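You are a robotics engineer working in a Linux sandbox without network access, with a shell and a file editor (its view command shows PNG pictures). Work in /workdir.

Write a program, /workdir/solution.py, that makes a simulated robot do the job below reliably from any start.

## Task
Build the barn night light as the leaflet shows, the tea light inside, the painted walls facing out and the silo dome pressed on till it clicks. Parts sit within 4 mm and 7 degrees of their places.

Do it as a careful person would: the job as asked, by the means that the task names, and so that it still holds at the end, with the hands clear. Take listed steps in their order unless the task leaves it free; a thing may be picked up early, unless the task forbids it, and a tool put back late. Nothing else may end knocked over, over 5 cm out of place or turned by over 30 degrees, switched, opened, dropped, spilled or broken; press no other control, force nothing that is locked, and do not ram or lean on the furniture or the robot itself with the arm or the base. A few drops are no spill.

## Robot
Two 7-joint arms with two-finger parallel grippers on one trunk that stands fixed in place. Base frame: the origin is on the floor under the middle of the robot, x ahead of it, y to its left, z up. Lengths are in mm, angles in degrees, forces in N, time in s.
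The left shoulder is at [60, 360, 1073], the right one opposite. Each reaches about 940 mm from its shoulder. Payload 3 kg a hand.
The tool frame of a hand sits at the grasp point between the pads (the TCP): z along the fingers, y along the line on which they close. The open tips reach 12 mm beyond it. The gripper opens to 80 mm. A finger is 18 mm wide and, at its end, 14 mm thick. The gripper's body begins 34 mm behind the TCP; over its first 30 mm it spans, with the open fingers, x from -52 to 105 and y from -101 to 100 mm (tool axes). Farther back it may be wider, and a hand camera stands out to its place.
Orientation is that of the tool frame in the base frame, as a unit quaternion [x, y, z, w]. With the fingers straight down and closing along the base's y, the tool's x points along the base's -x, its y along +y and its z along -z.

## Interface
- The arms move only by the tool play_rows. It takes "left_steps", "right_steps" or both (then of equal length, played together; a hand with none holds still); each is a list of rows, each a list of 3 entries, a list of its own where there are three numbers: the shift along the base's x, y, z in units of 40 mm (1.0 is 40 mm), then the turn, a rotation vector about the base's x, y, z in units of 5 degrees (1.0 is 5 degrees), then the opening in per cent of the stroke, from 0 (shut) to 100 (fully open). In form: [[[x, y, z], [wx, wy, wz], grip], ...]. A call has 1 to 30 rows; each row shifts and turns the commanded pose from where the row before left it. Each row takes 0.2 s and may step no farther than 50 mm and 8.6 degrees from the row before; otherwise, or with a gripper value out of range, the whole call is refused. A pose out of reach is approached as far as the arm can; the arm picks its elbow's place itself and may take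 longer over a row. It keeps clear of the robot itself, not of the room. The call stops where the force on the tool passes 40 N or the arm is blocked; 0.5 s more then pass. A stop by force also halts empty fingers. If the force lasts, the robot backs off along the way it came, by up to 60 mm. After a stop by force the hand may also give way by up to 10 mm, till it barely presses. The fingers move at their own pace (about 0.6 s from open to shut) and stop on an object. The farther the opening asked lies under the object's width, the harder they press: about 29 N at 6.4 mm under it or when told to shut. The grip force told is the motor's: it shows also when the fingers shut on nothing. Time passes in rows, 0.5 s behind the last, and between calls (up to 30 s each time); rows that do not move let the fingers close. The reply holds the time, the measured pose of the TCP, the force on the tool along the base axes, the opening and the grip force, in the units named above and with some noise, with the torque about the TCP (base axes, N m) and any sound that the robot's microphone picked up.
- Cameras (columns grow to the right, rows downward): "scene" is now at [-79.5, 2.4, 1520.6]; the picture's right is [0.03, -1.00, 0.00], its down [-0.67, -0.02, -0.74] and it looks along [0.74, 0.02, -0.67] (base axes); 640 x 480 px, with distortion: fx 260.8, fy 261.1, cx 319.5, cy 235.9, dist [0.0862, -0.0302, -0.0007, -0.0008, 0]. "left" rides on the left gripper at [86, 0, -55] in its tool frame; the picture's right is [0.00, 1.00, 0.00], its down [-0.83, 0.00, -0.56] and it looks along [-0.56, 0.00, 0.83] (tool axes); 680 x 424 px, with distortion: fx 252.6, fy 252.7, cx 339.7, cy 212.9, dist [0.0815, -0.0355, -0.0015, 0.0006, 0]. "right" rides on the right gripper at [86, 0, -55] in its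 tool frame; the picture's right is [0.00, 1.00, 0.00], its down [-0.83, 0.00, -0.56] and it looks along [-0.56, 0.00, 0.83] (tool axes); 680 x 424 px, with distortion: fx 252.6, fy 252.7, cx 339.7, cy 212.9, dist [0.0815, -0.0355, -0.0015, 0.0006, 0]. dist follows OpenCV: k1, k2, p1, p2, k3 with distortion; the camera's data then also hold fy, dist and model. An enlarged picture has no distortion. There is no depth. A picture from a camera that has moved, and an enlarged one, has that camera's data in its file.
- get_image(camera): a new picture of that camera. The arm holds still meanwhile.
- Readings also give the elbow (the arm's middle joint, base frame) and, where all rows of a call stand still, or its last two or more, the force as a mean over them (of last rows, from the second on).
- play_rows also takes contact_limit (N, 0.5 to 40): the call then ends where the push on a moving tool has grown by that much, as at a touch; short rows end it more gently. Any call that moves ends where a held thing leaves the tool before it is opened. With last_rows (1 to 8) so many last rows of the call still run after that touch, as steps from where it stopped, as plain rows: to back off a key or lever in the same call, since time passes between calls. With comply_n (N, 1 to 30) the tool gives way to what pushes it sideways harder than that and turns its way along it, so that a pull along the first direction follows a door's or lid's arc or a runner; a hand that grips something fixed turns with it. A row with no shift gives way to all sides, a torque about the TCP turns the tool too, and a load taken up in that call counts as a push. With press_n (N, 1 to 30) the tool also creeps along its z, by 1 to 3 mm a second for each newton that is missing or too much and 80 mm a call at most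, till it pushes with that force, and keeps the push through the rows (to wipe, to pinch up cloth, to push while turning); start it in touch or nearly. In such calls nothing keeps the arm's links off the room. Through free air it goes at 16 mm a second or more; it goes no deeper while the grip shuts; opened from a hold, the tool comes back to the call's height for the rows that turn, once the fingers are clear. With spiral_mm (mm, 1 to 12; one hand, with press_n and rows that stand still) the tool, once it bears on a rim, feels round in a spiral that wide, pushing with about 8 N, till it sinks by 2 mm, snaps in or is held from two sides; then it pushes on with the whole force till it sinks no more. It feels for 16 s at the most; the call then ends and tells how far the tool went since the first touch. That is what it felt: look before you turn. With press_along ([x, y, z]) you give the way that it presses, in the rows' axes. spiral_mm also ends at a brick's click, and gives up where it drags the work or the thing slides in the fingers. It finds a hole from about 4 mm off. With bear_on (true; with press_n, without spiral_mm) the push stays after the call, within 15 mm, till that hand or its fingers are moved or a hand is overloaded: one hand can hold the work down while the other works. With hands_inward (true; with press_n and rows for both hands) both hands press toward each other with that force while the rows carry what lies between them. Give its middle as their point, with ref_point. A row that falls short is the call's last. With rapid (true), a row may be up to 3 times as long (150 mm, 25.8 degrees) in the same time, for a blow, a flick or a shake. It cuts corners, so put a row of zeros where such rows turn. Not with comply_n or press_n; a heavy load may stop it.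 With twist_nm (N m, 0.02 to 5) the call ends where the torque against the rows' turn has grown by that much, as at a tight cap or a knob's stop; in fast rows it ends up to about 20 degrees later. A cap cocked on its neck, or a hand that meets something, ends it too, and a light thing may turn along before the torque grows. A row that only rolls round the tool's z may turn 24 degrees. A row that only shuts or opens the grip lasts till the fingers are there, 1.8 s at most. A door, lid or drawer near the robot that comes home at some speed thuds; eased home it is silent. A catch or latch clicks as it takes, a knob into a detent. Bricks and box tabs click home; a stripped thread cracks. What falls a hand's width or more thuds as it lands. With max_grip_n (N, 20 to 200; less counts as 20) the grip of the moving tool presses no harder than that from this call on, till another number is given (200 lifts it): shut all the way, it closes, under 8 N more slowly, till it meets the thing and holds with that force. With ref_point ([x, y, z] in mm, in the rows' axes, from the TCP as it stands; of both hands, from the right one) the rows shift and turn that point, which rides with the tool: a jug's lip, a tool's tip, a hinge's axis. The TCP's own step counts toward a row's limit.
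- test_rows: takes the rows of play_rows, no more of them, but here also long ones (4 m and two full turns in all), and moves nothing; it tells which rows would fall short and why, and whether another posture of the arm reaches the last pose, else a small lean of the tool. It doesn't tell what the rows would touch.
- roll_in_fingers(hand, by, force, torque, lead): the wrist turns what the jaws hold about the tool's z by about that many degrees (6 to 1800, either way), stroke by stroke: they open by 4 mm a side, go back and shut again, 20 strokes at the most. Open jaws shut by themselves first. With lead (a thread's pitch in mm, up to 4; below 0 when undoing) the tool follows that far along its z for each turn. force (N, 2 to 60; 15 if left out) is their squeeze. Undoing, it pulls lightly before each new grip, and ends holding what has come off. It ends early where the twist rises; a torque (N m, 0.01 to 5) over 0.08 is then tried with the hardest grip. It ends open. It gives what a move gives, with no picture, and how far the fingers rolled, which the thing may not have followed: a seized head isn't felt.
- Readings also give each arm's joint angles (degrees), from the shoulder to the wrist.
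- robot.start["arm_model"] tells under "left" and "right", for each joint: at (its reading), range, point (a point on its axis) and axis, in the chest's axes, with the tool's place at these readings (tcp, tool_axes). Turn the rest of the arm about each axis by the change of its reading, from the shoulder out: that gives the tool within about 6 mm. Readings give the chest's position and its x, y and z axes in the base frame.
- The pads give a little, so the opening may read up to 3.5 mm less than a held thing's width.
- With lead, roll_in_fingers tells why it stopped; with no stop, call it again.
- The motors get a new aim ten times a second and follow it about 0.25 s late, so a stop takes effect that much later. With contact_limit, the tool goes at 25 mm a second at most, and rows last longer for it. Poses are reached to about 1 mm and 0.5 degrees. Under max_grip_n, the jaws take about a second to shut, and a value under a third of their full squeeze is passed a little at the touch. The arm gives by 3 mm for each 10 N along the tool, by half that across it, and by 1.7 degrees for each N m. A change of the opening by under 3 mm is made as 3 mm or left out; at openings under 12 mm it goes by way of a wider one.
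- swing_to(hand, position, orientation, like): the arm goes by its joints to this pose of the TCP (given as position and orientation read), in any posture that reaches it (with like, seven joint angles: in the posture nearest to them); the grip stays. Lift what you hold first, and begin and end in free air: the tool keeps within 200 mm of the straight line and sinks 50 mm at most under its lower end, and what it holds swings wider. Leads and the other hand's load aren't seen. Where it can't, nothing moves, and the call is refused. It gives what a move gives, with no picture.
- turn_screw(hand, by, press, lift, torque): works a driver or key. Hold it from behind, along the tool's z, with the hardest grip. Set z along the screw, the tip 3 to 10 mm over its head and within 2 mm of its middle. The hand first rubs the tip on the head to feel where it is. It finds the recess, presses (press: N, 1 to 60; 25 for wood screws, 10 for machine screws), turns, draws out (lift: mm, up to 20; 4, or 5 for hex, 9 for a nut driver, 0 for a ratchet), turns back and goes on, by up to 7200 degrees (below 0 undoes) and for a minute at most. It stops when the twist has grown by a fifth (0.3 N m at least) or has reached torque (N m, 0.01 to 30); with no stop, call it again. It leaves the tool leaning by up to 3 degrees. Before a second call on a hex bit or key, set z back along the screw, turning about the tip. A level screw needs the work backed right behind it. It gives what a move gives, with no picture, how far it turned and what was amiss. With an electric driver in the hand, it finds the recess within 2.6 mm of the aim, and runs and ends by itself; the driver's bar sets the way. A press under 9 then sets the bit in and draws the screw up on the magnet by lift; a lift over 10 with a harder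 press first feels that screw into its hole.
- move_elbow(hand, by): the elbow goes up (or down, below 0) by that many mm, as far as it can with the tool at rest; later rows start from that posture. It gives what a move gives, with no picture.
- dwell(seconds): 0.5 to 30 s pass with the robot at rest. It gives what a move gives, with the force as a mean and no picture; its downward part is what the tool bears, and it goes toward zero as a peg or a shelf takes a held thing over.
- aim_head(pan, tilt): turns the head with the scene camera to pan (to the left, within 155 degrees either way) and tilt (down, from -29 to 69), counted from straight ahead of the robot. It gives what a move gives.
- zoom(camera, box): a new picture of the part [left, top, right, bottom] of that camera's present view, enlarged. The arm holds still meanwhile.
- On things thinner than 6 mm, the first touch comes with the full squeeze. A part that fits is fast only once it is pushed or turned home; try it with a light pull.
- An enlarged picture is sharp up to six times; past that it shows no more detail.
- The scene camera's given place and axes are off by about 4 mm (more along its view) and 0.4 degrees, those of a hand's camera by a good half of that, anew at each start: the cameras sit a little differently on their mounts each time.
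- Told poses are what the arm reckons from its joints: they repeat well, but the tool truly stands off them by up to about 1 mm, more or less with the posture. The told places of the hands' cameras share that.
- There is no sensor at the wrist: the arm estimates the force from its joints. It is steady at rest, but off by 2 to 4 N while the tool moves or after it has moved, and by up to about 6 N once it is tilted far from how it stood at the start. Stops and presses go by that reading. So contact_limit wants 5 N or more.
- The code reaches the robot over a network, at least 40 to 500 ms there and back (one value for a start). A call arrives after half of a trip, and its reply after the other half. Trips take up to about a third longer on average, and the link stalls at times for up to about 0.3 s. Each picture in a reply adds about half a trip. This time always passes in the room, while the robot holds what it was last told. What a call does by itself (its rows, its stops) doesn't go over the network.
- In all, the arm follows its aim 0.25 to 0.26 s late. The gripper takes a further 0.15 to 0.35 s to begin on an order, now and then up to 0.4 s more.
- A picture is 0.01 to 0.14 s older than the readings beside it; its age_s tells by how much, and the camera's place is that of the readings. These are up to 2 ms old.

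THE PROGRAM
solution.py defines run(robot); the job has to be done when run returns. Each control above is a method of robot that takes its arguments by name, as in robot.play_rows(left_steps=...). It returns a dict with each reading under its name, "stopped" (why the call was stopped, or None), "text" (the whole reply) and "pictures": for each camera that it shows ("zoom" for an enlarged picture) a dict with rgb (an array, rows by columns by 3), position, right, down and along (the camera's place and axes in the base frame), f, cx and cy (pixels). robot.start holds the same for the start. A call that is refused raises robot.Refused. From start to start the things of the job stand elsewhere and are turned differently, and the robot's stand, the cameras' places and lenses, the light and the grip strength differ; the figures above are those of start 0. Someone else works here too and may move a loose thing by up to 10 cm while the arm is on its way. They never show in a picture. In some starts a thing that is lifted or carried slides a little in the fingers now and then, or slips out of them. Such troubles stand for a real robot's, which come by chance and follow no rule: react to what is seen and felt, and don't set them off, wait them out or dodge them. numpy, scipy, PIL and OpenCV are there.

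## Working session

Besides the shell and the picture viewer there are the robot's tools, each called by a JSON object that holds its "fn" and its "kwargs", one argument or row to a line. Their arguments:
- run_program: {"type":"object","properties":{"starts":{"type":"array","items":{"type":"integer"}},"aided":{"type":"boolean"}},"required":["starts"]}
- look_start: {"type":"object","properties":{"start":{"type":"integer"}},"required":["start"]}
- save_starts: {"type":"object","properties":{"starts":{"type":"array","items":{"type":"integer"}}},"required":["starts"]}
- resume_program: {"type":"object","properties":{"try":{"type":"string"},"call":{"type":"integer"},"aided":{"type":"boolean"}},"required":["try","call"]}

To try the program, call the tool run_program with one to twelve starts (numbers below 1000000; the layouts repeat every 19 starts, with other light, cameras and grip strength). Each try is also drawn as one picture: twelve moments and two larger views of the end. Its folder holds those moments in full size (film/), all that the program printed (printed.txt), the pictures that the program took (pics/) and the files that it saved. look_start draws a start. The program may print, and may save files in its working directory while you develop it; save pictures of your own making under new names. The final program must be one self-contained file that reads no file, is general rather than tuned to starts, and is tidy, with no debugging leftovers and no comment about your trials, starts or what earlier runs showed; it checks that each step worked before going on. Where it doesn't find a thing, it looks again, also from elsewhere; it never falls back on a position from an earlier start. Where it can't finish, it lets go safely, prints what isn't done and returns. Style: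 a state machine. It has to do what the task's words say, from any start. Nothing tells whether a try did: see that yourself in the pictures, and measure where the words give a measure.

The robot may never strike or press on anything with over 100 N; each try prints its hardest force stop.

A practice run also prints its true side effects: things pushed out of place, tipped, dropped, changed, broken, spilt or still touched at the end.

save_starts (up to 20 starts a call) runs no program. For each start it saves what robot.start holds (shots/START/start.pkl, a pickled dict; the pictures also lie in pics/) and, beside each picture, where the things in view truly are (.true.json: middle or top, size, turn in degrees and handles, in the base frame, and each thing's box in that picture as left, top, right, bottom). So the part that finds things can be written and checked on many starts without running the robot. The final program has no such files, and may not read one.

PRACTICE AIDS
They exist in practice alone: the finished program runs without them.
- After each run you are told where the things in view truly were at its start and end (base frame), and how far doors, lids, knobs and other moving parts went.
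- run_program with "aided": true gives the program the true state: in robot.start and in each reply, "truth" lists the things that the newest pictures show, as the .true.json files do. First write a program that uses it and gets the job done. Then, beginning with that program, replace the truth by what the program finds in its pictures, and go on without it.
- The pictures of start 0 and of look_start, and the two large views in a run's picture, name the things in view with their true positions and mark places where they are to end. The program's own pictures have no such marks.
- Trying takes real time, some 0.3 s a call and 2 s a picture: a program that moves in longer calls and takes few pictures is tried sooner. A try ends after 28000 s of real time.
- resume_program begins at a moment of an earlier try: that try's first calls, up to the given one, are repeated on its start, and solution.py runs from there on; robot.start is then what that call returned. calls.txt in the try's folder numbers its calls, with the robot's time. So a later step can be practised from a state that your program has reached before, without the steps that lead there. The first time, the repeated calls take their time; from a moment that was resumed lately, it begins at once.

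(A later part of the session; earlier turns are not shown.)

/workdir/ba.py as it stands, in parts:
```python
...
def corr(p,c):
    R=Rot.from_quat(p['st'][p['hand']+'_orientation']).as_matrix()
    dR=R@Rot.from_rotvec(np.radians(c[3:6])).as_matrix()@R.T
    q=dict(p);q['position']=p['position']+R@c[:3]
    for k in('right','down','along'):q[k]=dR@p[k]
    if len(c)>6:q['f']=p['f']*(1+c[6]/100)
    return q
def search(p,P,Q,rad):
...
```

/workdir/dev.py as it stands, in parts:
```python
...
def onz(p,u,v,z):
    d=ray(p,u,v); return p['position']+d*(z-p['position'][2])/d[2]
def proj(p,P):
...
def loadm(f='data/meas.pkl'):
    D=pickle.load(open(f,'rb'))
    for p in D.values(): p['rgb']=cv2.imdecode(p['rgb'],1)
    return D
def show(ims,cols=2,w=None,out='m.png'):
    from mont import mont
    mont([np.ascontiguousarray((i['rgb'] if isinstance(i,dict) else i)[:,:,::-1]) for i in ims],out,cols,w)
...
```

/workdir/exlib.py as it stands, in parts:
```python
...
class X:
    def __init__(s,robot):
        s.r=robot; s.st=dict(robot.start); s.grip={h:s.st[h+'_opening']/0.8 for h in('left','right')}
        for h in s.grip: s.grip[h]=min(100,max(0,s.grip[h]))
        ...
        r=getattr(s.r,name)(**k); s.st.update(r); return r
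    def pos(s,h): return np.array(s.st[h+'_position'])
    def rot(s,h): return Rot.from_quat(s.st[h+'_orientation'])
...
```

View /workdir/m.png

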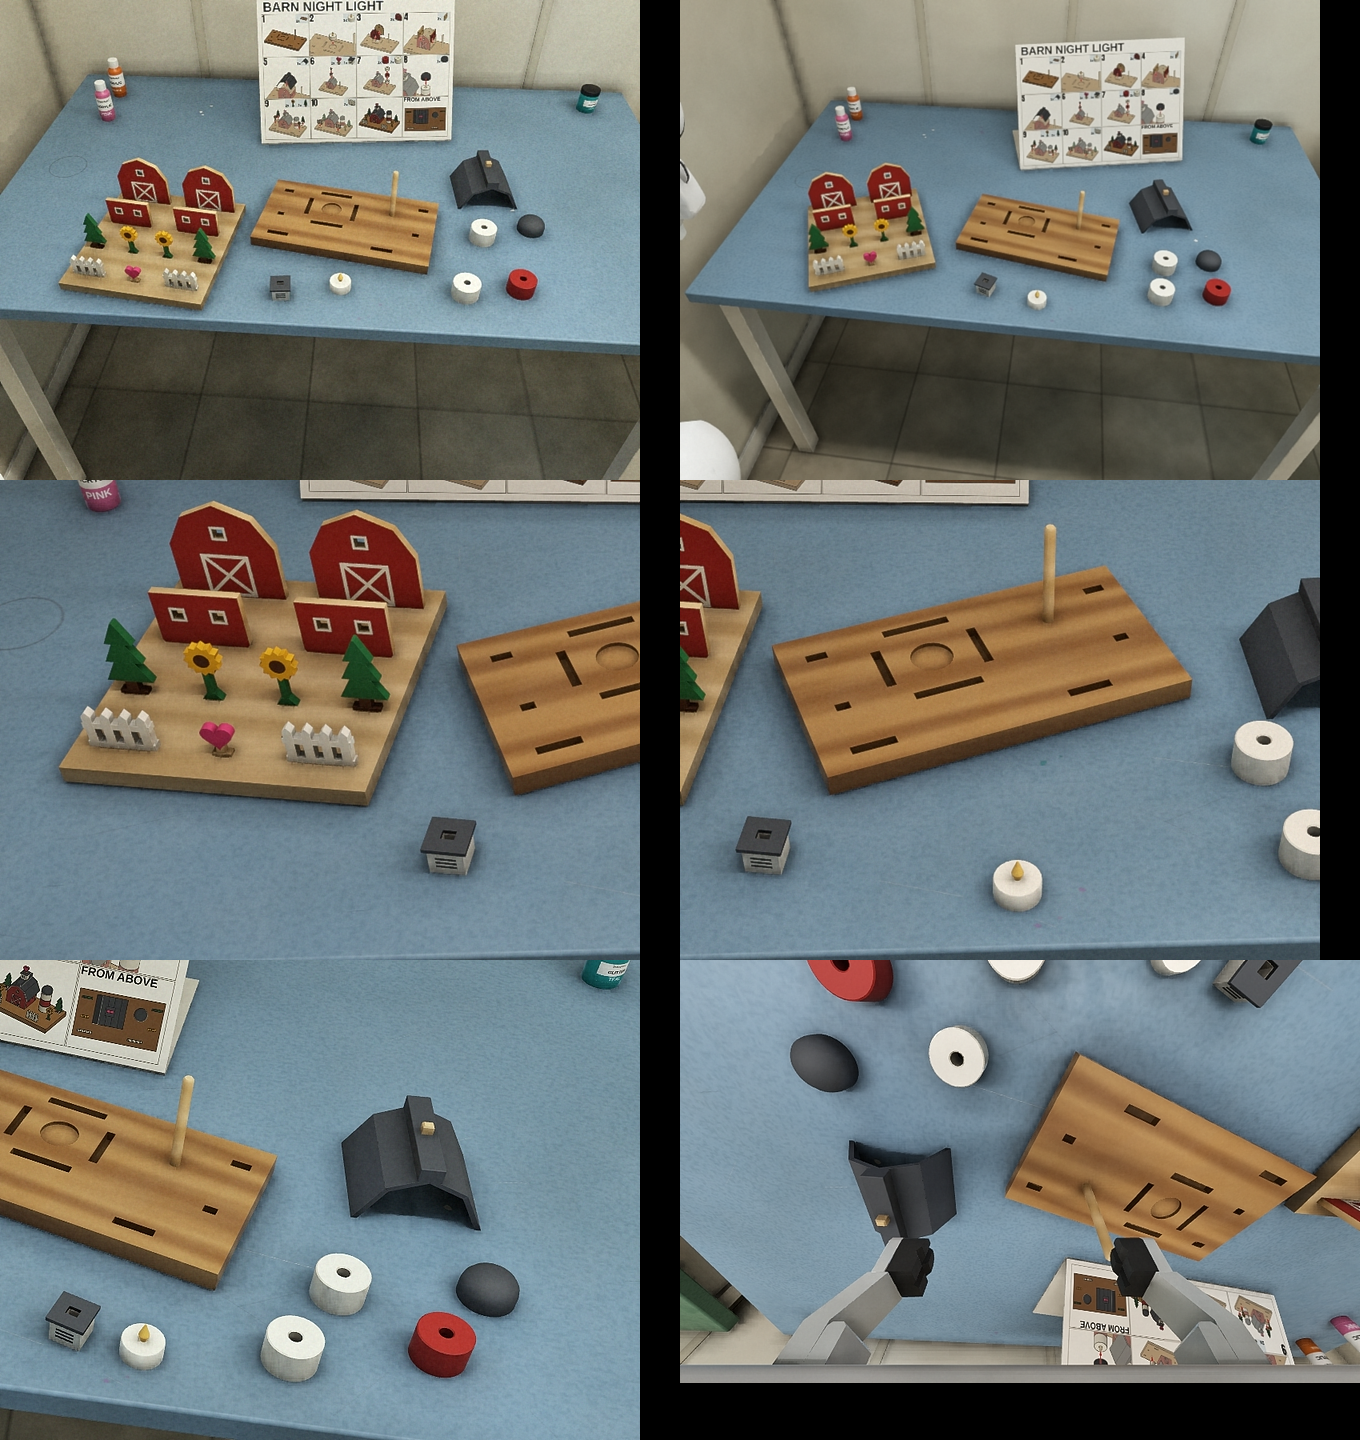

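```bash
mkdir -p /workdir/src && cd /workdir && cat > src/1_kit.py <<'E'
"""Builds the barn night light as its leaflet shows.

The things are known as models made of convex solids. Their poses come from
fitting the models' edges to the pictures; the same models serve to choose
grasps that are in reach and touch nothing else. The job itself is the state
machine `Job` at the end of this file.

Units are mm, degrees and N. A pose is a 4 x 4 matrix. Seen from its front, a
thing's own x runs to the right, its y to the back and its z up.
"""
import itertools
from dataclasses import dataclass

import cv2
import numpy as np
from scipy.ndimage import gaussian_filter1d, maximum_filter
from scipy.optimize import least_squares
from scipy.spatial import ConvexHull
from scipy.spatial.transform import Rotation

# ---------------------------------------------------------------------- poses

UP = np.array([0.0, 0.0, 1.0])


def norm(v):
    return np.linalg.norm(v, axis=-1)


def unit(v):
    return v / np.maximum(norm(v), 1e-9)[..., None]


def wrap(angle):
    return (angle + 180) % 360 - 180


def shift(x=0.0, y=0.0, z=0.0):
    pose = np.eye(4)
    pose[:3, 3] = x, y, z
    return pose


def turn(x=0.0, y=0.0, z=0.0):
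    """The pose that turns by this rotation vector."""
    pose = np.eye(4)
    pose[:3, :3] = cv2.Rodrigues(np.radians([x, y, z]))[0]
    return pose


def motion(six):
    return shift(*six[:3]) @ turn(*six[3:])


def six_of(pose):
    """The shift and the rotation vector of a pose."""
    return np.r_[pose[:3, 3], Rotation.from_matrix(pose[:3, :3]).as_rotvec(degrees=True)]


def inv(pose):
    return np.linalg.inv(pose)


def apply(pose, points):
    return np.asarray(points, float) @ pose[:3, :3].T + pose[:3, 3]


def yaw_of(pose):
    return np.degrees(np.arctan2(pose[1, 0], pose[0, 0]))


def tilt_of(pose):
    return np.degrees(np.arccos(np.clip(pose[2, 2], -1, 1)))


# --------------------------------------------------------------------- shapes

OAK, BIRCH, HOLE = (185, 130, 72), (210, 175, 122), (70, 42, 22)
RED, WHITE, SLATE = (170, 40, 35), (235, 230, 218), (76, 77, 81)
GREEN, YELLOW, BROWN = (45, 115, 60), (240, 180, 40), (80, 45, 25)
PINK, BLACK, STEEL = (215, 55, 115), (40, 38, 36), (200, 198, 190)


class Shape:
    """A union of convex solids, each given as (corners, colour)."""

    def __init__(self, *solids):
        planes, edges = [], []
        for corners, _ in solids:
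            hull = ConvexHull(corners)
            planes.append(np.unique(hull.equations.round(5), axis=0))
            edges += self._edge_samples(hull)
        self.planes = np.vstack(planes)
        counts = [len(p) for p in planes]
        self.first_plane = np.cumsum([0] + counts[:-1])
        self.solid_of_plane = np.repeat(np.arange(len(solids)), counts)
        self.colours = np.array([colour for _, colour in solids], float)
        edges = np.vstack(edges)
        self.points, self.tangents, self.normals = edges[:, 0], edges[:, 1], edges[:, 2:]
        self.sharp = (self.normals[:, 0] * self.normals[:, 1]).sum(1) < 0.85
        self.corners = np.vstack([corners for corners, _ in solids])
        self.middle = (self.corners.min(0) + self.corners.max(0)) / 2
        self.radius = norm(self.corners - self.middle).max()

    @staticmethod
    def _edge_samples(hull):
        """Points 2 mm apart on the edges, each with its tangent and both face normals."""
        samples, normals = [], hull.equations[:, :3]
        for face, neighbours in enumerate(hull.neighbors):
            for k, other in enumerate(neighbours):
                if other > face and normals[face] @ normals[other] < 0.99999:
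                    a, b = hull.points[np.delete(hull.simplices[face], k)]
                    count = max(1, round(norm(b - a) / 2))
                    sample = np.tile([a, unit(b - a), normals[face], normals[other]], (count, 1, 1))
                    sample[:, 0] += np.outer((np.arange(count) + 0.5) / count, b - a)
                    samples.append(sample)
        return samples

    def cast(self, eye, rays):
        """Where rays first meet the shape: distance (inf for a miss), colour, normal."""
        slope = rays @ self.planes[:, :3].T + 1e-12
        reach = -(self.planes[:, :3] @ eye + self.planes[:, 3]) / slope
        entering = np.where(slope < 0, reach, -np.inf)
        near = np.maximum.reduceat(entering, self.first_plane, axis=1)
        far = np.minimum.reduceat(np.where(slope > 0, reach, np.inf), self.first_plane, axis=1)
        near[(near > far) | (near < 0)] = np.inf
        solid = near.argmin(1)
        plane = np.where(self.solid_of_plane == solid[:, None], entering, -np.inf).argmax(1)
        return near.min(1), self.colours[solid], self.planes[plane, :3]

    def distance(self, points):
        """How far the nearest of the points lies outside the shape, at least."""
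        over = points @ self.planes[:, :3].T + self.planes[:, 3]
        return np.maximum.reduceat(over, self.first_plane, axis=1).min()


def box(xs, ys, zs, colour):
    """A block; a single number stands for plus and minus that much."""
    spans = [(-s, s) if np.isscalar(s) else s for s in (xs, ys, zs)]
    return np.array(list(itertools.product(*spans)), float), colour


def plate(outline, colour, ys=(-4, 4)):
    return np.array([(x, y, z) for x, z in outline for y in ys], float), colour


def paint(outline, colour, coat=1):
    """Paint on a plate's front."""
    return plate(outline, colour, (-4 - 0.05 * coat, -3.9))


def mirrored(*half):
    return [(side * x, z) for x, z in half for side in (-1, 1)]


def oblong(x, z, half_width, half_height):
    return [(x + i * half_width, z + k * half_height) for i in (-1, 1) for k in (-1, 1)]


def circle(x, z, radius, count=32, start=0):
    angles = np.radians(start + np.arange(count) * 360 / count)
    return list(zip(x + radius * np.cos(angles), z + radius * np.sin(angles)))


def lathe(profile, colour, x=0, y=0, count=32):
    return np.array([(*xy, z) for r, z in profile for xy in circle(x, y, r, count)]), colour


def peg(half_width, root, tip):
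    """A tab with its lead-in."""
    shank = box(half_width, 4, (root, tip + 1.5 * np.sign(root - tip)), BIRCH)[0]
    return np.vstack([shank, box(half_width - 1.5, 2.5, (tip,), BIRCH)[0]]), BIRCH


def slot(x, y, half_x, half_y, z=0, colour=HOLE):
    return box((x - half_x, x + half_x), (y - half_y, y + half_y), (z - 0.1, z + 0.03), colour)


def window(x, z):
    """A framed window; what shows through it is not known."""
    return [paint(oblong(x, z, 7, 7), WHITE, 2)]


TAB = 9.0
BOARD_SIZE = np.array([160.0, 88.0, 22.0])      # half width, half depth, height
RACK_SIZE = np.array([125.0, 130.0, 18.0])
DOWEL = np.array([78.0, 34.0, 99.5])            # its top
BARN = (-35, 22)

BOARD = Shape(
    box(*BOARD_SIZE[:2], (-BOARD_SIZE[2], 0), OAK),
    lathe([(5, 0), (5, DOWEL[2] - 1.5), (3.5, DOWEL[2])], BIRCH, *DOWEL[:2], count=16),
    slot(-35, 66, 30.2, 4.2), slot(-35, -22, 30.2, 4.2), slot(-79, 22, 4.2, 24.2),
    slot(9, 22, 4.2, 24.2), slot(-128, 58, 9.2, 4.2), slot(134, 58, 9.2, 4.2),
    slot(-125, -12, 6.2, 4.2), slot(128, -14, 6.2, 4.2),
    slot(-115, -66, 19.2, 4.2), slot(75, -66, 19.2, 4.2))
RACK = Shape(box(*RACK_SIZE[:2], (-RACK_SIZE[2], 0), BIRCH))
GABLE_OUTLINE = mirrored((48, 0), (48, 55), (32.5, 84), (0, 98))
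GABLE = Shape(
    plate(GABLE_OUTLINE, BIRCH), peg(30, 0, -TAB), paint(GABLE_OUTLINE, RED), *window(0, 69),
    paint(oblong(0, 44.5, 22.5, 1.5), WHITE, 2),
    *[paint(oblong(x, 23, 1.5, 23), WHITE, 2) for x in (-21, 21)])
WALL_OUTLINE = mirrored((37.5, 0), (39.5, 4), (39.5, 54))
WALL = Shape(plate(WALL_OUTLINE, BIRCH), peg(24, 0, -TAB), paint(WALL_OUTLINE, RED),
             *window(-18, 32), *window(18, 32))
PINE = Shape(
    peg(9, 0, -TAB), box(12, 4, (0, 4), BROWN), box(5, 4, (4, 14), BROWN),
    plate(mirrored((20, 14), (9.5, 34)), GREEN), plate(mirrored((16, 34), (6.5, 53)), GREEN),
    plate(mirrored((12, 53), (1.2, 75)), GREEN))
SUNFLOWER = Shape(
    peg(6, 0, -TAB), plate(mirrored((9, 0), (3, 8)), GREEN), box(3, 4, (8, 30), GREEN),
    *[plate(circle(0, 42, 15.3, 4, start), YELLOW) for start in (0, 30, 60)],
    paint(circle(0, 42, 6.7, 16), BROWN))
HEART = Shape(
    peg(5, 0, -TAB), box(8, 4, (0, 3), BIRCH), box(3, 3.9, (3, 11), BIRCH),
    *[plate([(side * x, z) for x, z in [(0, 7), (10.5, 17.4), (12.3, 20.4), (12.8, 23.2),
                                        (11.8, 26.7), (8.6, 29.1), (4.5, 29.2), (1.4, 27), (0, 24)]],
            PINK) for side in (-1, 1)])
FENCE = Shape(
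    peg(19, 0, -TAB), box(28, 4, (0, 6), WHITE), box(28, 4, (20, 26), WHITE),
    *[plate(oblong(x, 16, 4, 16) + [(x, 37)], WHITE) for x in (-22.5, -7.5, 7.5, 22.5)])
ROOF = Shape(
    box(11, 54, (50, 65), SLATE), peg(5, 65, 65 + TAB),
    *[plate([(side * x, z) for x, z in pitch], SLATE, (-54, 54)) for side in (-1, 1) for pitch in
      ([(52.5, 0), (57.7, 0), (35.5, 39.6), (32.5, 36)], [(32.5, 36), (35.5, 39.6), (0, 55), (0, 50)])])
CUPOLA = Shape(
    box(14, 14, (0, 24), WHITE), box(17, 17, (24, 28), SLATE), slot(0, 0, 5.2, 4.2, 28, BLACK),
    *[box(8, 14.1, (z - 1, z + 1), SLATE) for z in (8, 12, 16)])
TEA_LIGHT = Shape(lathe([(17, 0), (18, 1), (18, 16), (17, 17)], WHITE),
                  lathe([(3, 17), (4.3, 23), (0.6, 35)], YELLOW, count=16))
WHITE_RING, RED_RING = (Shape(lathe([(22, 0), (23, 1), (23, 29), (22, 30)], colour),
                              lathe([(5.5, 29.9), (5.5, 30.03)], np.multiply(colour, 0.4), count=16))
                        for colour in (WHITE, RED))
DOME = Shape(lathe([(23, 0), (23, 12), (21.9, 17), (18.6, 21.4), (13.5, 25), (7.1, 27.2), (1, 28)], SLATE))

PALM = Shape(
    plate(mirrored((22, -34), (31, -42), (31, -104)), WHITE, (-101, 101)),
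    box((-52, -31), 17, (-80, -42), WHITE), box((31, 73), 13, (-82, -55), BLACK),
    box((73, 105), 13, (-82, -47), BLACK), lathe([(48, -104), (48, -260)], WHITE, count=8))
FINGER = Shape(
    plate(mirrored((9, -6), (9, 9), (6, 12)), BLACK, (0, 10)),
    plate(mirrored((9, -6), (9, 9), (6, 12)), STEEL, (10, 14.5)),
    (np.array([(x, y, z) for x in (-10, 10) for y, z in
               [(6, -6), (15, -6), (26, -27), (26, -36), (10, -36)]], float), STEEL))


class Thing:
    """A shape with a pose, which is kept relative to what carries it."""

    def __init__(self, name, shape, carrier=None, local=None):
        self.name, self.shape, self.carrier, self.local = name, shape, carrier, local

    @property
    def known(self):
        return self.local is not None and (self.carrier is None or self.carrier.known)

    @property
    def pose(self):
        return self.carrier.pose @ self.local if self.carrier else self.local

    @pose.setter
    def pose(self, pose):
        self.local = inv(self.carrier.pose) @ pose if self.carrier else pose

    def hand_to(self, carrier):
        pose = self.pose
        self.carrier = carrier
        self.pose = pose

    def rides_on(self, other):
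        return self is other or (self.carrier is not None and self.carrier.rides_on(other))

    def corners(self):
        return apply(self.pose, self.shape.corners)

    def middle(self):
        return apply(self.pose, self.shape.middle)


E
cat > src/2_vision.py <<'E'
# --------------------------------------------------------------------- seeing

# Brightness and two hues; brightness counts less, since it goes with the light.
OPPONENT = np.array([[0.25, 0.25, 0.25], [0.7, 0.0, -0.7], [-0.4, 0.8, -0.4]], np.float32).T


@dataclass
class Match:
    """How well a model lies on a picture."""
    share: float = 0.0      # of the edge points in view, those found where the model has them
    count: int = 0

    def good(self, share=0.55):
        return self.share >= share and self.count >= 12


class View:
    """An undistorted picture, with the things that may show in it."""

    def __init__(self, picture, camera, things, table_height, table_colour):
        self.rgb = picture["rgb"].astype(np.float32)
        self.tones = self.rgb @ OPPONENT
        self.size = np.array(self.rgb.shape[1::-1])
        self.focal, self.centre = picture["f"], np.array([picture["cx"], picture["cy"]])
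        self.camera, self.eye = camera, camera[:3, 3]
        self.things, self.table_height, self.table_colour = things, table_height, table_colour

    def project(self, points):
        local = (points - self.eye) @ self.camera[:3, :3]
        return self.centre + self.focal * local[..., :2] / np.maximum(local[..., 2:], 1.0)

    def rays(self, pixels):
        local = np.c_[(pixels - self.centre) / self.focal, np.ones(len(pixels))]
        return unit(local @ self.camera[:3, :3].T)

    def shows(self, pixels):
        return ((pixels > 4) & (pixels < self.size - 5)).all(-1)

    @staticmethod
    def sample(image, pixels):
        return cv2.remap(image, pixels.astype(np.float32), None, cv2.INTER_LINEAR,
                         borderMode=cv2.BORDER_REPLICATE)

    def render(self, pixels):
        """The distance and the colour that the models give at these pixels."""
        rays = self.rays(pixels)
        depth = (self.eye[2] - self.table_height + 3) / np.maximum(-rays[:, 2], 1e-3)
        colour = np.tile(self.table_colour, (len(rays), 1))
        for thing in self.things:
            if not thing.known:
                continue
            to_middle, pose = thing.middle() - self.eye, thing.pose
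            near = np.flatnonzero(to_middle @ to_middle - (rays @ to_middle) ** 2 < thing.shape.radius ** 2)
            if len(near):
                reach, coat, normal = thing.shape.cast(apply(inv(pose), self.eye), rays[near] @ pose[:3, :3])
                hit = reach < depth[near]
                depth[near[hit]] = reach[hit]
                colour[near[hit]] = coat[hit] * (0.62 + 0.38 * np.maximum(normal[hit] @ pose[2, :3], -0.3))[:, None]
        return depth, colour

    def edges(self, things):
        """The clean, unhidden edges of the things: points, normals in the picture, colour steps."""
        points, tangents = [], []
        for thing in things:
            shape, pose = thing.shape, thing.pose
            facing = ((apply(inv(pose), self.eye) - shape.points)[:, None] * shape.normals).sum(2) > 0
            drawn = np.where(shape.sharp, facing.any(1), facing[:, 0] != facing[:, 1])
            points.append(apply(pose, shape.points[drawn]))
            tangents.append(shape.tangents[drawn] @ pose[:3, :3].T)
        points, tangents = np.vstack(points), np.vstack(tangents)
        pixels = self.project(points)
        keep = np.flatnonzero(self.shows(pixels))
        keep = keep[::len(keep) // 1200 + 1]
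        keep = keep[self.render(pixels[keep])[0] > norm(points[keep] - self.eye) - 0.7]
        points, pixels = points[keep], pixels[keep]
        normals = unit(self.project(points + 0.1 * tangents[keep]) - pixels)[:, ::-1] * (-1, 1)
        beside = pixels + np.array([-2, -0.5, 0.5, 2])[:, None, None] * normals
        tones = (self.render(beside.reshape(-1, 2))[1] @ OPPONENT).reshape(4, -1, 3)
        steps = tones[2] - tones[1]
        blur = norm(tones[1] - tones[0]) + norm(tones[3] - tones[2])
        clean = (norm(steps) > 16) & (blur < 0.4 * norm(steps))
        return points[clean], normals[clean], steps[clean]

    def offsets(self, points, normals, steps, reach):
        """How far along its normal (px) each edge lies in the picture; nan where it doesn't show."""
        limit = np.clip(reach * self.focal / norm(points - self.eye), 2.5, 60)
        along = np.arange(-np.ceil(limit.max()) - 3, np.ceil(limit.max()) + 3.1, 0.5)
        line = self.project(points)[:, None] + along[:, None] * normals[:, None]
        aside = normals[:, None, ::-1] * (-1, 1)
        tones = sum(self.sample(self.tones, line + k * aside) for k in (-1, 0, 1)) / 3
        change = 6 * gaussian_filter1d(tones, 1.4, axis=1, order=1)
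        response = (change * unit(steps)[:, None]).sum(2)
        likeness = response / np.maximum(norm(change), 1e-3)
        strength = response / norm(steps)[:, None]
        peak = ((response == maximum_filter(response, (1, 3))) & (likeness > 0.5)
                & (strength > 0.15) & (response > 5) & (abs(along) <= limit[:, None]))
        merit = peak * likeness * np.minimum(strength, 0.8) * (1 - 0.6 * (along / limit[:, None]) ** 2)
        row, best = np.arange(len(points)), merit.argmax(1).clip(1, len(along) - 2)
        before, at, after = (response[row, best + k] for k in (-1, 0, 1))
        fine = 0.25 * (before - after) / np.minimum(before - 2 * at + after, -1e-6)
        return np.where(peak[row, best], along[best] + fine, np.nan)

    def fit(self, thing, spread, reach=8.0, about=None):
        """Moves the thing till its edges lie on the picture's.

        `spread` is the doubt about each of the three shifts and turns, in the
        frame `about` (by default the thing's own); `reach` is how far to search.
        """
        about = thing.pose if about is None else about
        start, spread, six = inv(about) @ thing.pose, np.array(spread, float), np.zeros(6)
        group = [t for t in self.things if t.rides_on(thing)]
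        reaches = [reach * 0.6 ** k for k in range(8) if reach * 0.6 ** k > 1.3]
        for reach in reaches[:1] + reaches + [1.0]:
            points, normals, steps = self.edges(group)
            if len(points) < 8:
                return Match()
            offsets = self.offsets(points, normals, steps, reach)
            found = np.isfinite(offsets)
            if found.sum() < 8:
                return Match(0.0, len(points))
            points, normals, offsets = points[found], normals[found], offsets[found]
            local = apply(inv(about @ motion(six)), points)
            slopes = np.stack([((self.project(apply(about @ motion(six + 0.01 * d), local))
                                 - self.project(points)) * normals).sum(1) / 0.01
                               for d in np.diag(spread)], 1)
            scale = self.focal / norm(points - self.eye)
            drift, change = six / np.maximum(spread, 1e-9), np.zeros(6)
            for width in (1.0, 0.6, 0.4, 0.25, 0.2):
                noise = np.maximum(width * reach * scale, 0.45)
                weight = 0.15 / (noise ** 2 + (offsets - slopes @ change) ** 2) * min(reach, 3) ** 2
                change = np.linalg.solve((slopes.T * weight) @ slopes + np.eye(6),
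                                         (slopes.T * weight) @ offsets - drift)
            six += change * spread
            thing.pose = about @ motion(six) @ start
        close = abs(offsets - slopes @ change) < np.maximum(0.5 * scale, 0.9)
        return Match(close.sum() / len(found), len(found))

    def likeness(self, colour):
        """A map of how much each pixel looks like this colour, in light or in shade."""
        smooth = cv2.GaussianBlur(self.rgb, (0, 0), 1.0)
        ratio = np.log((smooth + 10) / (np.float32(colour) + 10))
        light = ratio.mean(2)
        off_hue = norm(ratio - light[..., None]) / (0.16 + 0.3 * np.log(colour).std())
        off_light = np.maximum(abs(light + 0.25) - 0.45, 0) / 0.15
        return np.exp(-0.5 * (off_hue ** 2 + off_light ** 2)).astype(np.float32)

    def guesses(self, shape, height, yaws, count):
        """The places on the table where the picture has the shape's colours with bare table round them."""
        span = np.linspace(shape.corners.min(0)[:2] - 9, shape.corners.max(0)[:2] + 9, 2)
        inner = np.linspace(span[0] + 13, span[1] - 13, 6)
        ticks = np.vstack([span[0], inner, span[1]])
        grid = np.array([(x, y, 0) for x in ticks[:, 0] for y in ticks[:, 1]])
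        above = 1e5 * UP
        reach, coats, _ = shape.cast(above, unit(grid - above))
        inside = np.isfinite(reach)
        grid[:, 2] = np.where(inside, above[2] - reach, above[2] - np.median(reach[inside]))
        alike = self.likeness(np.median(coats[inside], 0))
        alike *= alike > self.likeness(self.table_colour)
        weights = np.where(inside, 1 / inside.sum(), -0.7 / (~inside).sum())
        pitch = 4 if shape.radius < 50 else 8
        places = np.stack(np.meshgrid(np.arange(480, 1060, pitch), np.arange(-640, 680, pitch), height), -1)[:, :, 0]
        scores = []
        for yaw in yaws:
            score = 0
            for point, weight in zip(apply(turn(z=yaw), grid), weights):
                plane = np.c_[(pitch, 0, 0), (0, pitch, 0), places[0, 0] + point - self.eye]
                lens = np.array([[self.focal, 0, self.centre[0]], [0, self.focal, self.centre[1]], [0, 0, 1]])
                score = score + weight * cv2.warpPerspective(
                    alike, lens @ self.camera[:3, :3].T @ plane, places.shape[1::-1],
                    flags=cv2.INTER_LINEAR | cv2.WARP_INVERSE_MAP)
            scores.append(score * self.shows(self.project(places)))
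        scores = np.array(scores)
        peaks = np.argwhere((scores == maximum_filter(scores, (3, 7, 7))) & (scores > 0.15))
        peaks = sorted(peaks, key=lambda p: -scores[tuple(p)])[:count]
        return [shift(*places[i, k]) @ turn(z=yaws[n]) for n, i, k in peaks]


def camera_of(picture):
    pose = np.eye(4)
    pose[:3] = np.column_stack([picture[key] for key in ("right", "down", "along", "position")])
    return motion(six_of(pose))


E
cat > vt.py <<'E'
# offline vision test helpers
import time,glob,sys
from dev import loadm,show
for f in sorted(glob.glob('/workdir/src/[1-4]_*.py')): exec(compile(open(f).read(),f,'exec'))
np.set_printoptions(suppress=True,precision=2,linewidth=170)
def world():
    W={}
    def add(n,s,c=None,l=None): W[n]=Thing(n,s,W.get(c),l)
    add('board',BOARD);add('rack',RACK)
    for n,s,x,y in[('gable',GABLE,64,105),('wall',WALL,63.5,35),('pine',PINE,100,-36),('sun',SUNFLOWER,32,-36),('fence',FENCE,82,-102)]:
        for k in(-1,1): add(n+'LR'[k>0],s,'rack',shift(k*x,y))
    add('heart',HEART,'rack',shift(0,-102))
    for n,s in[('roof',ROOF),('red',RED_RING),('w1',WHITE_RING),('w2',WHITE_RING),('dome',DOME),('cup',CUPOLA),('tea',TEA_LIGHT)]: add(n,s)
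    return W
def tool(p,h=None):
    h=h or p['hand'];T=shift(*p['st'][h+'_position']);T[:3,:3]=Rotation.from_quat(p['st'][h+'_orientation']).as_matrix();return T
def hand(p,h=None):
    h=h or p['hand']
    if h=='scene': return []
    P=Thing('palm',PALM,None,tool(p,h));o=p['st'][h+'_opening']/2
    return [P]+[Thing('f',FINGER,P,turn(z=a)@shift(y=o)) for a in(0,180)]
def view(p,things,corr=None,tc=(115,145,168)):
    C=camera_of(p)
    if corr is not None:
        T=tool(p);L=inv(T)@C;L2=turn(*corr[3:6])@L;L2[:3,3]=L[:3,3]+corr[:3];C=T@L2
    return View(p,C,list(things)+hand(p),740.,np.array(tc,float))
def draw(v,things,s=2,crop=None):
    im=cv2.resize(v.rgb.astype(np.uint8),None,fx=s,fy=s,interpolation=cv2.INTER_CUBIC)
    P,n,st=v.edges(things)
    if len(P):
        o=v.offsets(P,n,st,1.0);px=v.project(P);tol=np.maximum(.5*v.focal/norm(P-v.eye),.9)
        for q,d,t in zip(px,o,tol):
            cv2.circle(im,tuple(np.round(((q+.5)*s-.5)*16).astype(int)),18,(0,255,0) if abs(d)<t else (255,255,0) if np.isfinite(d) else (255,0,255),-1,cv2.LINE_AA,4)
        if crop:
            a=np.maximum((px.min(0)-crop)*s,0).astype(int);b=((px.max(0)+crop)*s).astype(int);im=im[a[1]:b[1],a[0]:b[0]]
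    return im
E
cat > t1.py <<'E'
from vt import *
ims=[]
for s in (19,20,23,29):
    D=loadm(f'data/d{s}.pkl');W=world();v=view(D['s0'],W.values())
    g=np.stack(np.meshgrid(np.arange(570,1000,10.),np.arange(-500,500,10.),740.),-1)[:,:,0]
    v.table_colour=np.median(v.sample(v.rgb,v.project(g)).reshape(-1,3),0).astype(float);print(v.table_colour)
    for n,h,yaws in[('board',762,np.arange(-150,-29,6)),('rack',758,np.arange(-132,-47,6)),('roof',740,np.arange(-180,0,15)),('red',740,[-90]),('w1',740,[-90]),('w2',740,[-90]),('dome',740,[-90]),('cup',740,[-120,-90,-60]),('tea',740,[-90])]:
        t0=time.time();T=W[n];res=[]
        G=v.guesses(T.shape,h,yaws,6);t1=time.time()
        for q in G:
            T.pose=q;m=v.fit(T,(10,10,0,0,0,15 if len(yaws)>1 else 0),12);res.append((m.share,m.count,T.pose))
        b=max(res,key=lambda r:r[0]);T.pose=b[2]
        print(s,n,T.pose[:3,3],round(yaw_of(T.pose),1),[(round(float(r[0]),2),r[1]) for r in res],'%.2f %.2f'%(t1-t0,time.time()-t1))
    ims.append(draw(v,list(W.values()),2,10))
show(ims,1)
E
python t1.py
```

```text
[131.45 149.38 147.97]
19 board [803.32  -0.22 762.  ] -100.7 [(0.96, 720), (0.34, 674), (0.37, 669), (0.1, 740), (0.07, 738), (0.08, 735)] 0.28 0.62
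19 rack [730.73 337.47 758.  ] -97.9 [(0.91, 575), (0.09, 603), (0.21, 598), (0.1, 611), (0.09, 542), (0.12, 594)] 0.21 0.61
19 roof [ 927.01 -269.42  740.  ] -87.3 [(0.84, 479), (0.15, 437), (0.17, 417), (0.16, 375), (0.15, 396), (0.18, 486)] 0.17 0.34
19 red [ 659.99 -294.66  740.  ] -90.0 [(1.0, 144), (0.0, 0), (0.0, 0), (0.0, 0), (0.0, 0), (0.0, 0)] 0.07 0.04
19 w1 [ 786.66 -248.14  740.  ] -90.0 [(0.89, 142), (0.91, 148), (0.91, 148), (0.27, 146), (0.22, 156), (0.59, 34)] 0.07 0.16
19 w2 [ 786.66 -248.14  740.  ] -90.0 [(0.89, 142), (0.91, 148), (0.91, 148), (0.27, 146), (0.22, 156), (0.59, 34)] 0.08 0.18
19 dome [ 954.9  -232.42  740.  ] -90.0 [(0.98, 88), (0.57, 88), (0.0, 0), (0.41, 32), (1.0, 8), (0.0, 0)] 0.08 0.07
19 cup [629.59 107.09 740.  ] -84.6 [(0.25, 152), (0.83, 186), (0.83, 186), (0.12, 139), (0.25, 127), (0.0, 0)] 0.13 0.14
19 tea [ 781.78 -250.61  740.  ] -90.0 [(0.91, 130), (0.26, 129), (0.95, 22), (0.67, 24), (0.27, 131), (0.0, 0)] 0.07 0.11
[117.84 136.44 140.52]
20 board [771.53 -36.97 762.  ] -104.1 [(0.96, 763), (0.12, 743), (0.32, 674), (0.06, 683), (0.13, 729), (0.13, 734)] 0.26 0.59
20 rack [751.3  332.99 758.  ] -71.4 [(0.83, 528), (0.1, 578), (0.17, 549), (0.09, 575), (0.21, 507), (0.13, 560)] 0.22 0.52
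20 roof [ 859.63 -312.59  740.  ] -82.5 [(0.15, 383), (0.2, 449), (0.18, 395), (0.18, 471), (0.86, 495), (0.04, 412)] 0.15 0.27
20 red [ 619.85 -376.8   740.  ] -90.0 [(1.0, 140), (0.0, 0), (0.0, 0), (0.0, 0), (0.0, 0), (0.0, 13)] 0.07 0.03
20 w1 [ 694.43 -291.19  740.  ] -90.0 [(1.0, 151), (1.0, 148), (0.3, 150), (0.23, 160), (0.2, 161), (0.26, 160)] 0.07 0.14
20 w2 [ 694.44 -291.19  740.  ] -90.0 [(1.0, 143), (1.0, 148), (0.3, 150), (0.23, 160), (0.2, 161), (0.26, 160)] 0.08 0.15
20 dome [ 712.21 -385.55  740.  ] -90.0 [(1.0, 88), (0.59, 88), (0.67, 36), (0.0, 0), (0.33, 36), (0.0, 0)] 0.08 0.06
20 cup [614.92  67.47 740.  ] -113.1 [(0.94, 135), (0.26, 109), (0.0, 0), (0.2, 127), (0.0, 95), (0.0, 19)] 0.12 0.12
20 tea [ 689.47 -293.18  740.  ] -90.0 [(0.98, 137), (0.0, 8), (0.29, 136), (1.0, 15), (0.28, 140), (0.52, 144)] 0.08 0.13
[118.33 135.17 143.5 ]
23 board [826.26  70.24 762.  ] -65.3 [(0.97, 747), (0.33, 745), (0.12, 741), (0.08, 759), (0.33, 678), (0.1, 741)] 0.25 0.49
23 rack [798.5  410.25 758.  ] -93.2 [(0.94, 513), (0.15, 521), (0.08, 552), (0.15, 570), (0.12, 562), (0.17, 482)] 0.22 0.60
23 roof [ 847.03 -213.21  740.  ] -99.9 [(0.23, 481), (0.18, 470), (0.28, 385), (0.19, 383), (0.16, 410), (0.26, 481)] 0.17 0.33
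23 red [ 614.52 -278.05  740.  ] -90.0 [(1.0, 147), (0.0, 0), (0.0, 0), (0.0, 0), (0.0, 0), (0.0, 0)] 0.08 0.03
23 w1 [ 634.51 -193.72  740.  ] -90.0 [(1.0, 144), (0.25, 150), (1.0, 146), (0.29, 143), (0.44, 43), (0.2, 49)] 0.08 0.15
23 w2 [ 634.5  -193.72  740.  ] -90.0 [(1.0, 141), (0.25, 150), (1.0, 146), (0.29, 143), (0.44, 43), (0.2, 49)] 0.08 0.16
23 dome [ 923.64 -242.64  740.  ] -90.0 [(0.84, 88), (0.69, 88), (0.48, 52), (0.0, 0), (0.37, 46), (1.0, 17)] 0.08 0.10
23 cup [ 924.55 -230.7   740.  ] -58.0 [(0.81, 151), (0.36, 149), (0.82, 11), (0.38, 53), (0.21, 146), (0.0, 0)] 0.15 0.15
23 tea [587.88  26.38 740.  ] -90.0 [(1.0, 135), (0.35, 139), (0.24, 140), (0.0, 0), (0.0, 10), (0.0, 0)] 0.08 0.10
[120.6  139.16 134.05]
29 board [820.14 -70.99 762.  ] -114.7 [(0.96, 720), (0.34, 732), (0.37, 672), (0.14, 736), (0.28, 728), (0.1, 743)] 0.25 0.52
29 rack [756.42 269.2  758.  ] -97.5 [(0.95, 501), (0.15, 519), (0.08, 579), (0.13, 514), (0.12, 478), (0.08, 384)] 0.21 0.58
29 roof [ 781.13 -374.33  740.  ] -96.5 [(0.41, 452), (0.22, 462), (0.25, 385), (0.21, 473), (0.25, 430), (0.22, 379)] 0.16 0.29
29 red [ 608.68 -355.38  740.  ] -90.0 [(1.0, 144), (0.0, 0), (0.0, 0), (0.0, 0), (1.0, 32), (0.0, 0)] 0.07 0.05
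29 w1 [ 598.43 -234.05  740.  ] -90.0 [(1.0, 147), (0.99, 151), (0.27, 154), (0.26, 149), (0.21, 157), (0.27, 159)] 0.07 0.18
29 w2 [ 598.43 -234.05  740.  ] -90.0 [(1.0, 147), (0.99, 151), (0.27, 154), (0.26, 149), (0.21, 157), (0.27, 159)] 0.07 0.18
29 dome [ 679.01 -413.77  740.  ] -90.0 [(0.8, 85), (0.6, 88), (0.41, 74), (0.46, 50), (0.0, 0), (0.66, 47)] 0.07 0.09
29 cup [617.27 -56.56 740.  ] -116.4 [(0.82, 163), (0.28, 109), (0.49, 175), (0.26, 95), (0.0, 0), (0.32, 76)] 0.12 0.15
29 tea [ 600.16 -113.83  740.  ] -90.0 [(0.97, 138), (0.0, 0), (0.0, 0), (0.39, 140), (0.27, 143), (0.57, 146)] 0.07 0.12
```

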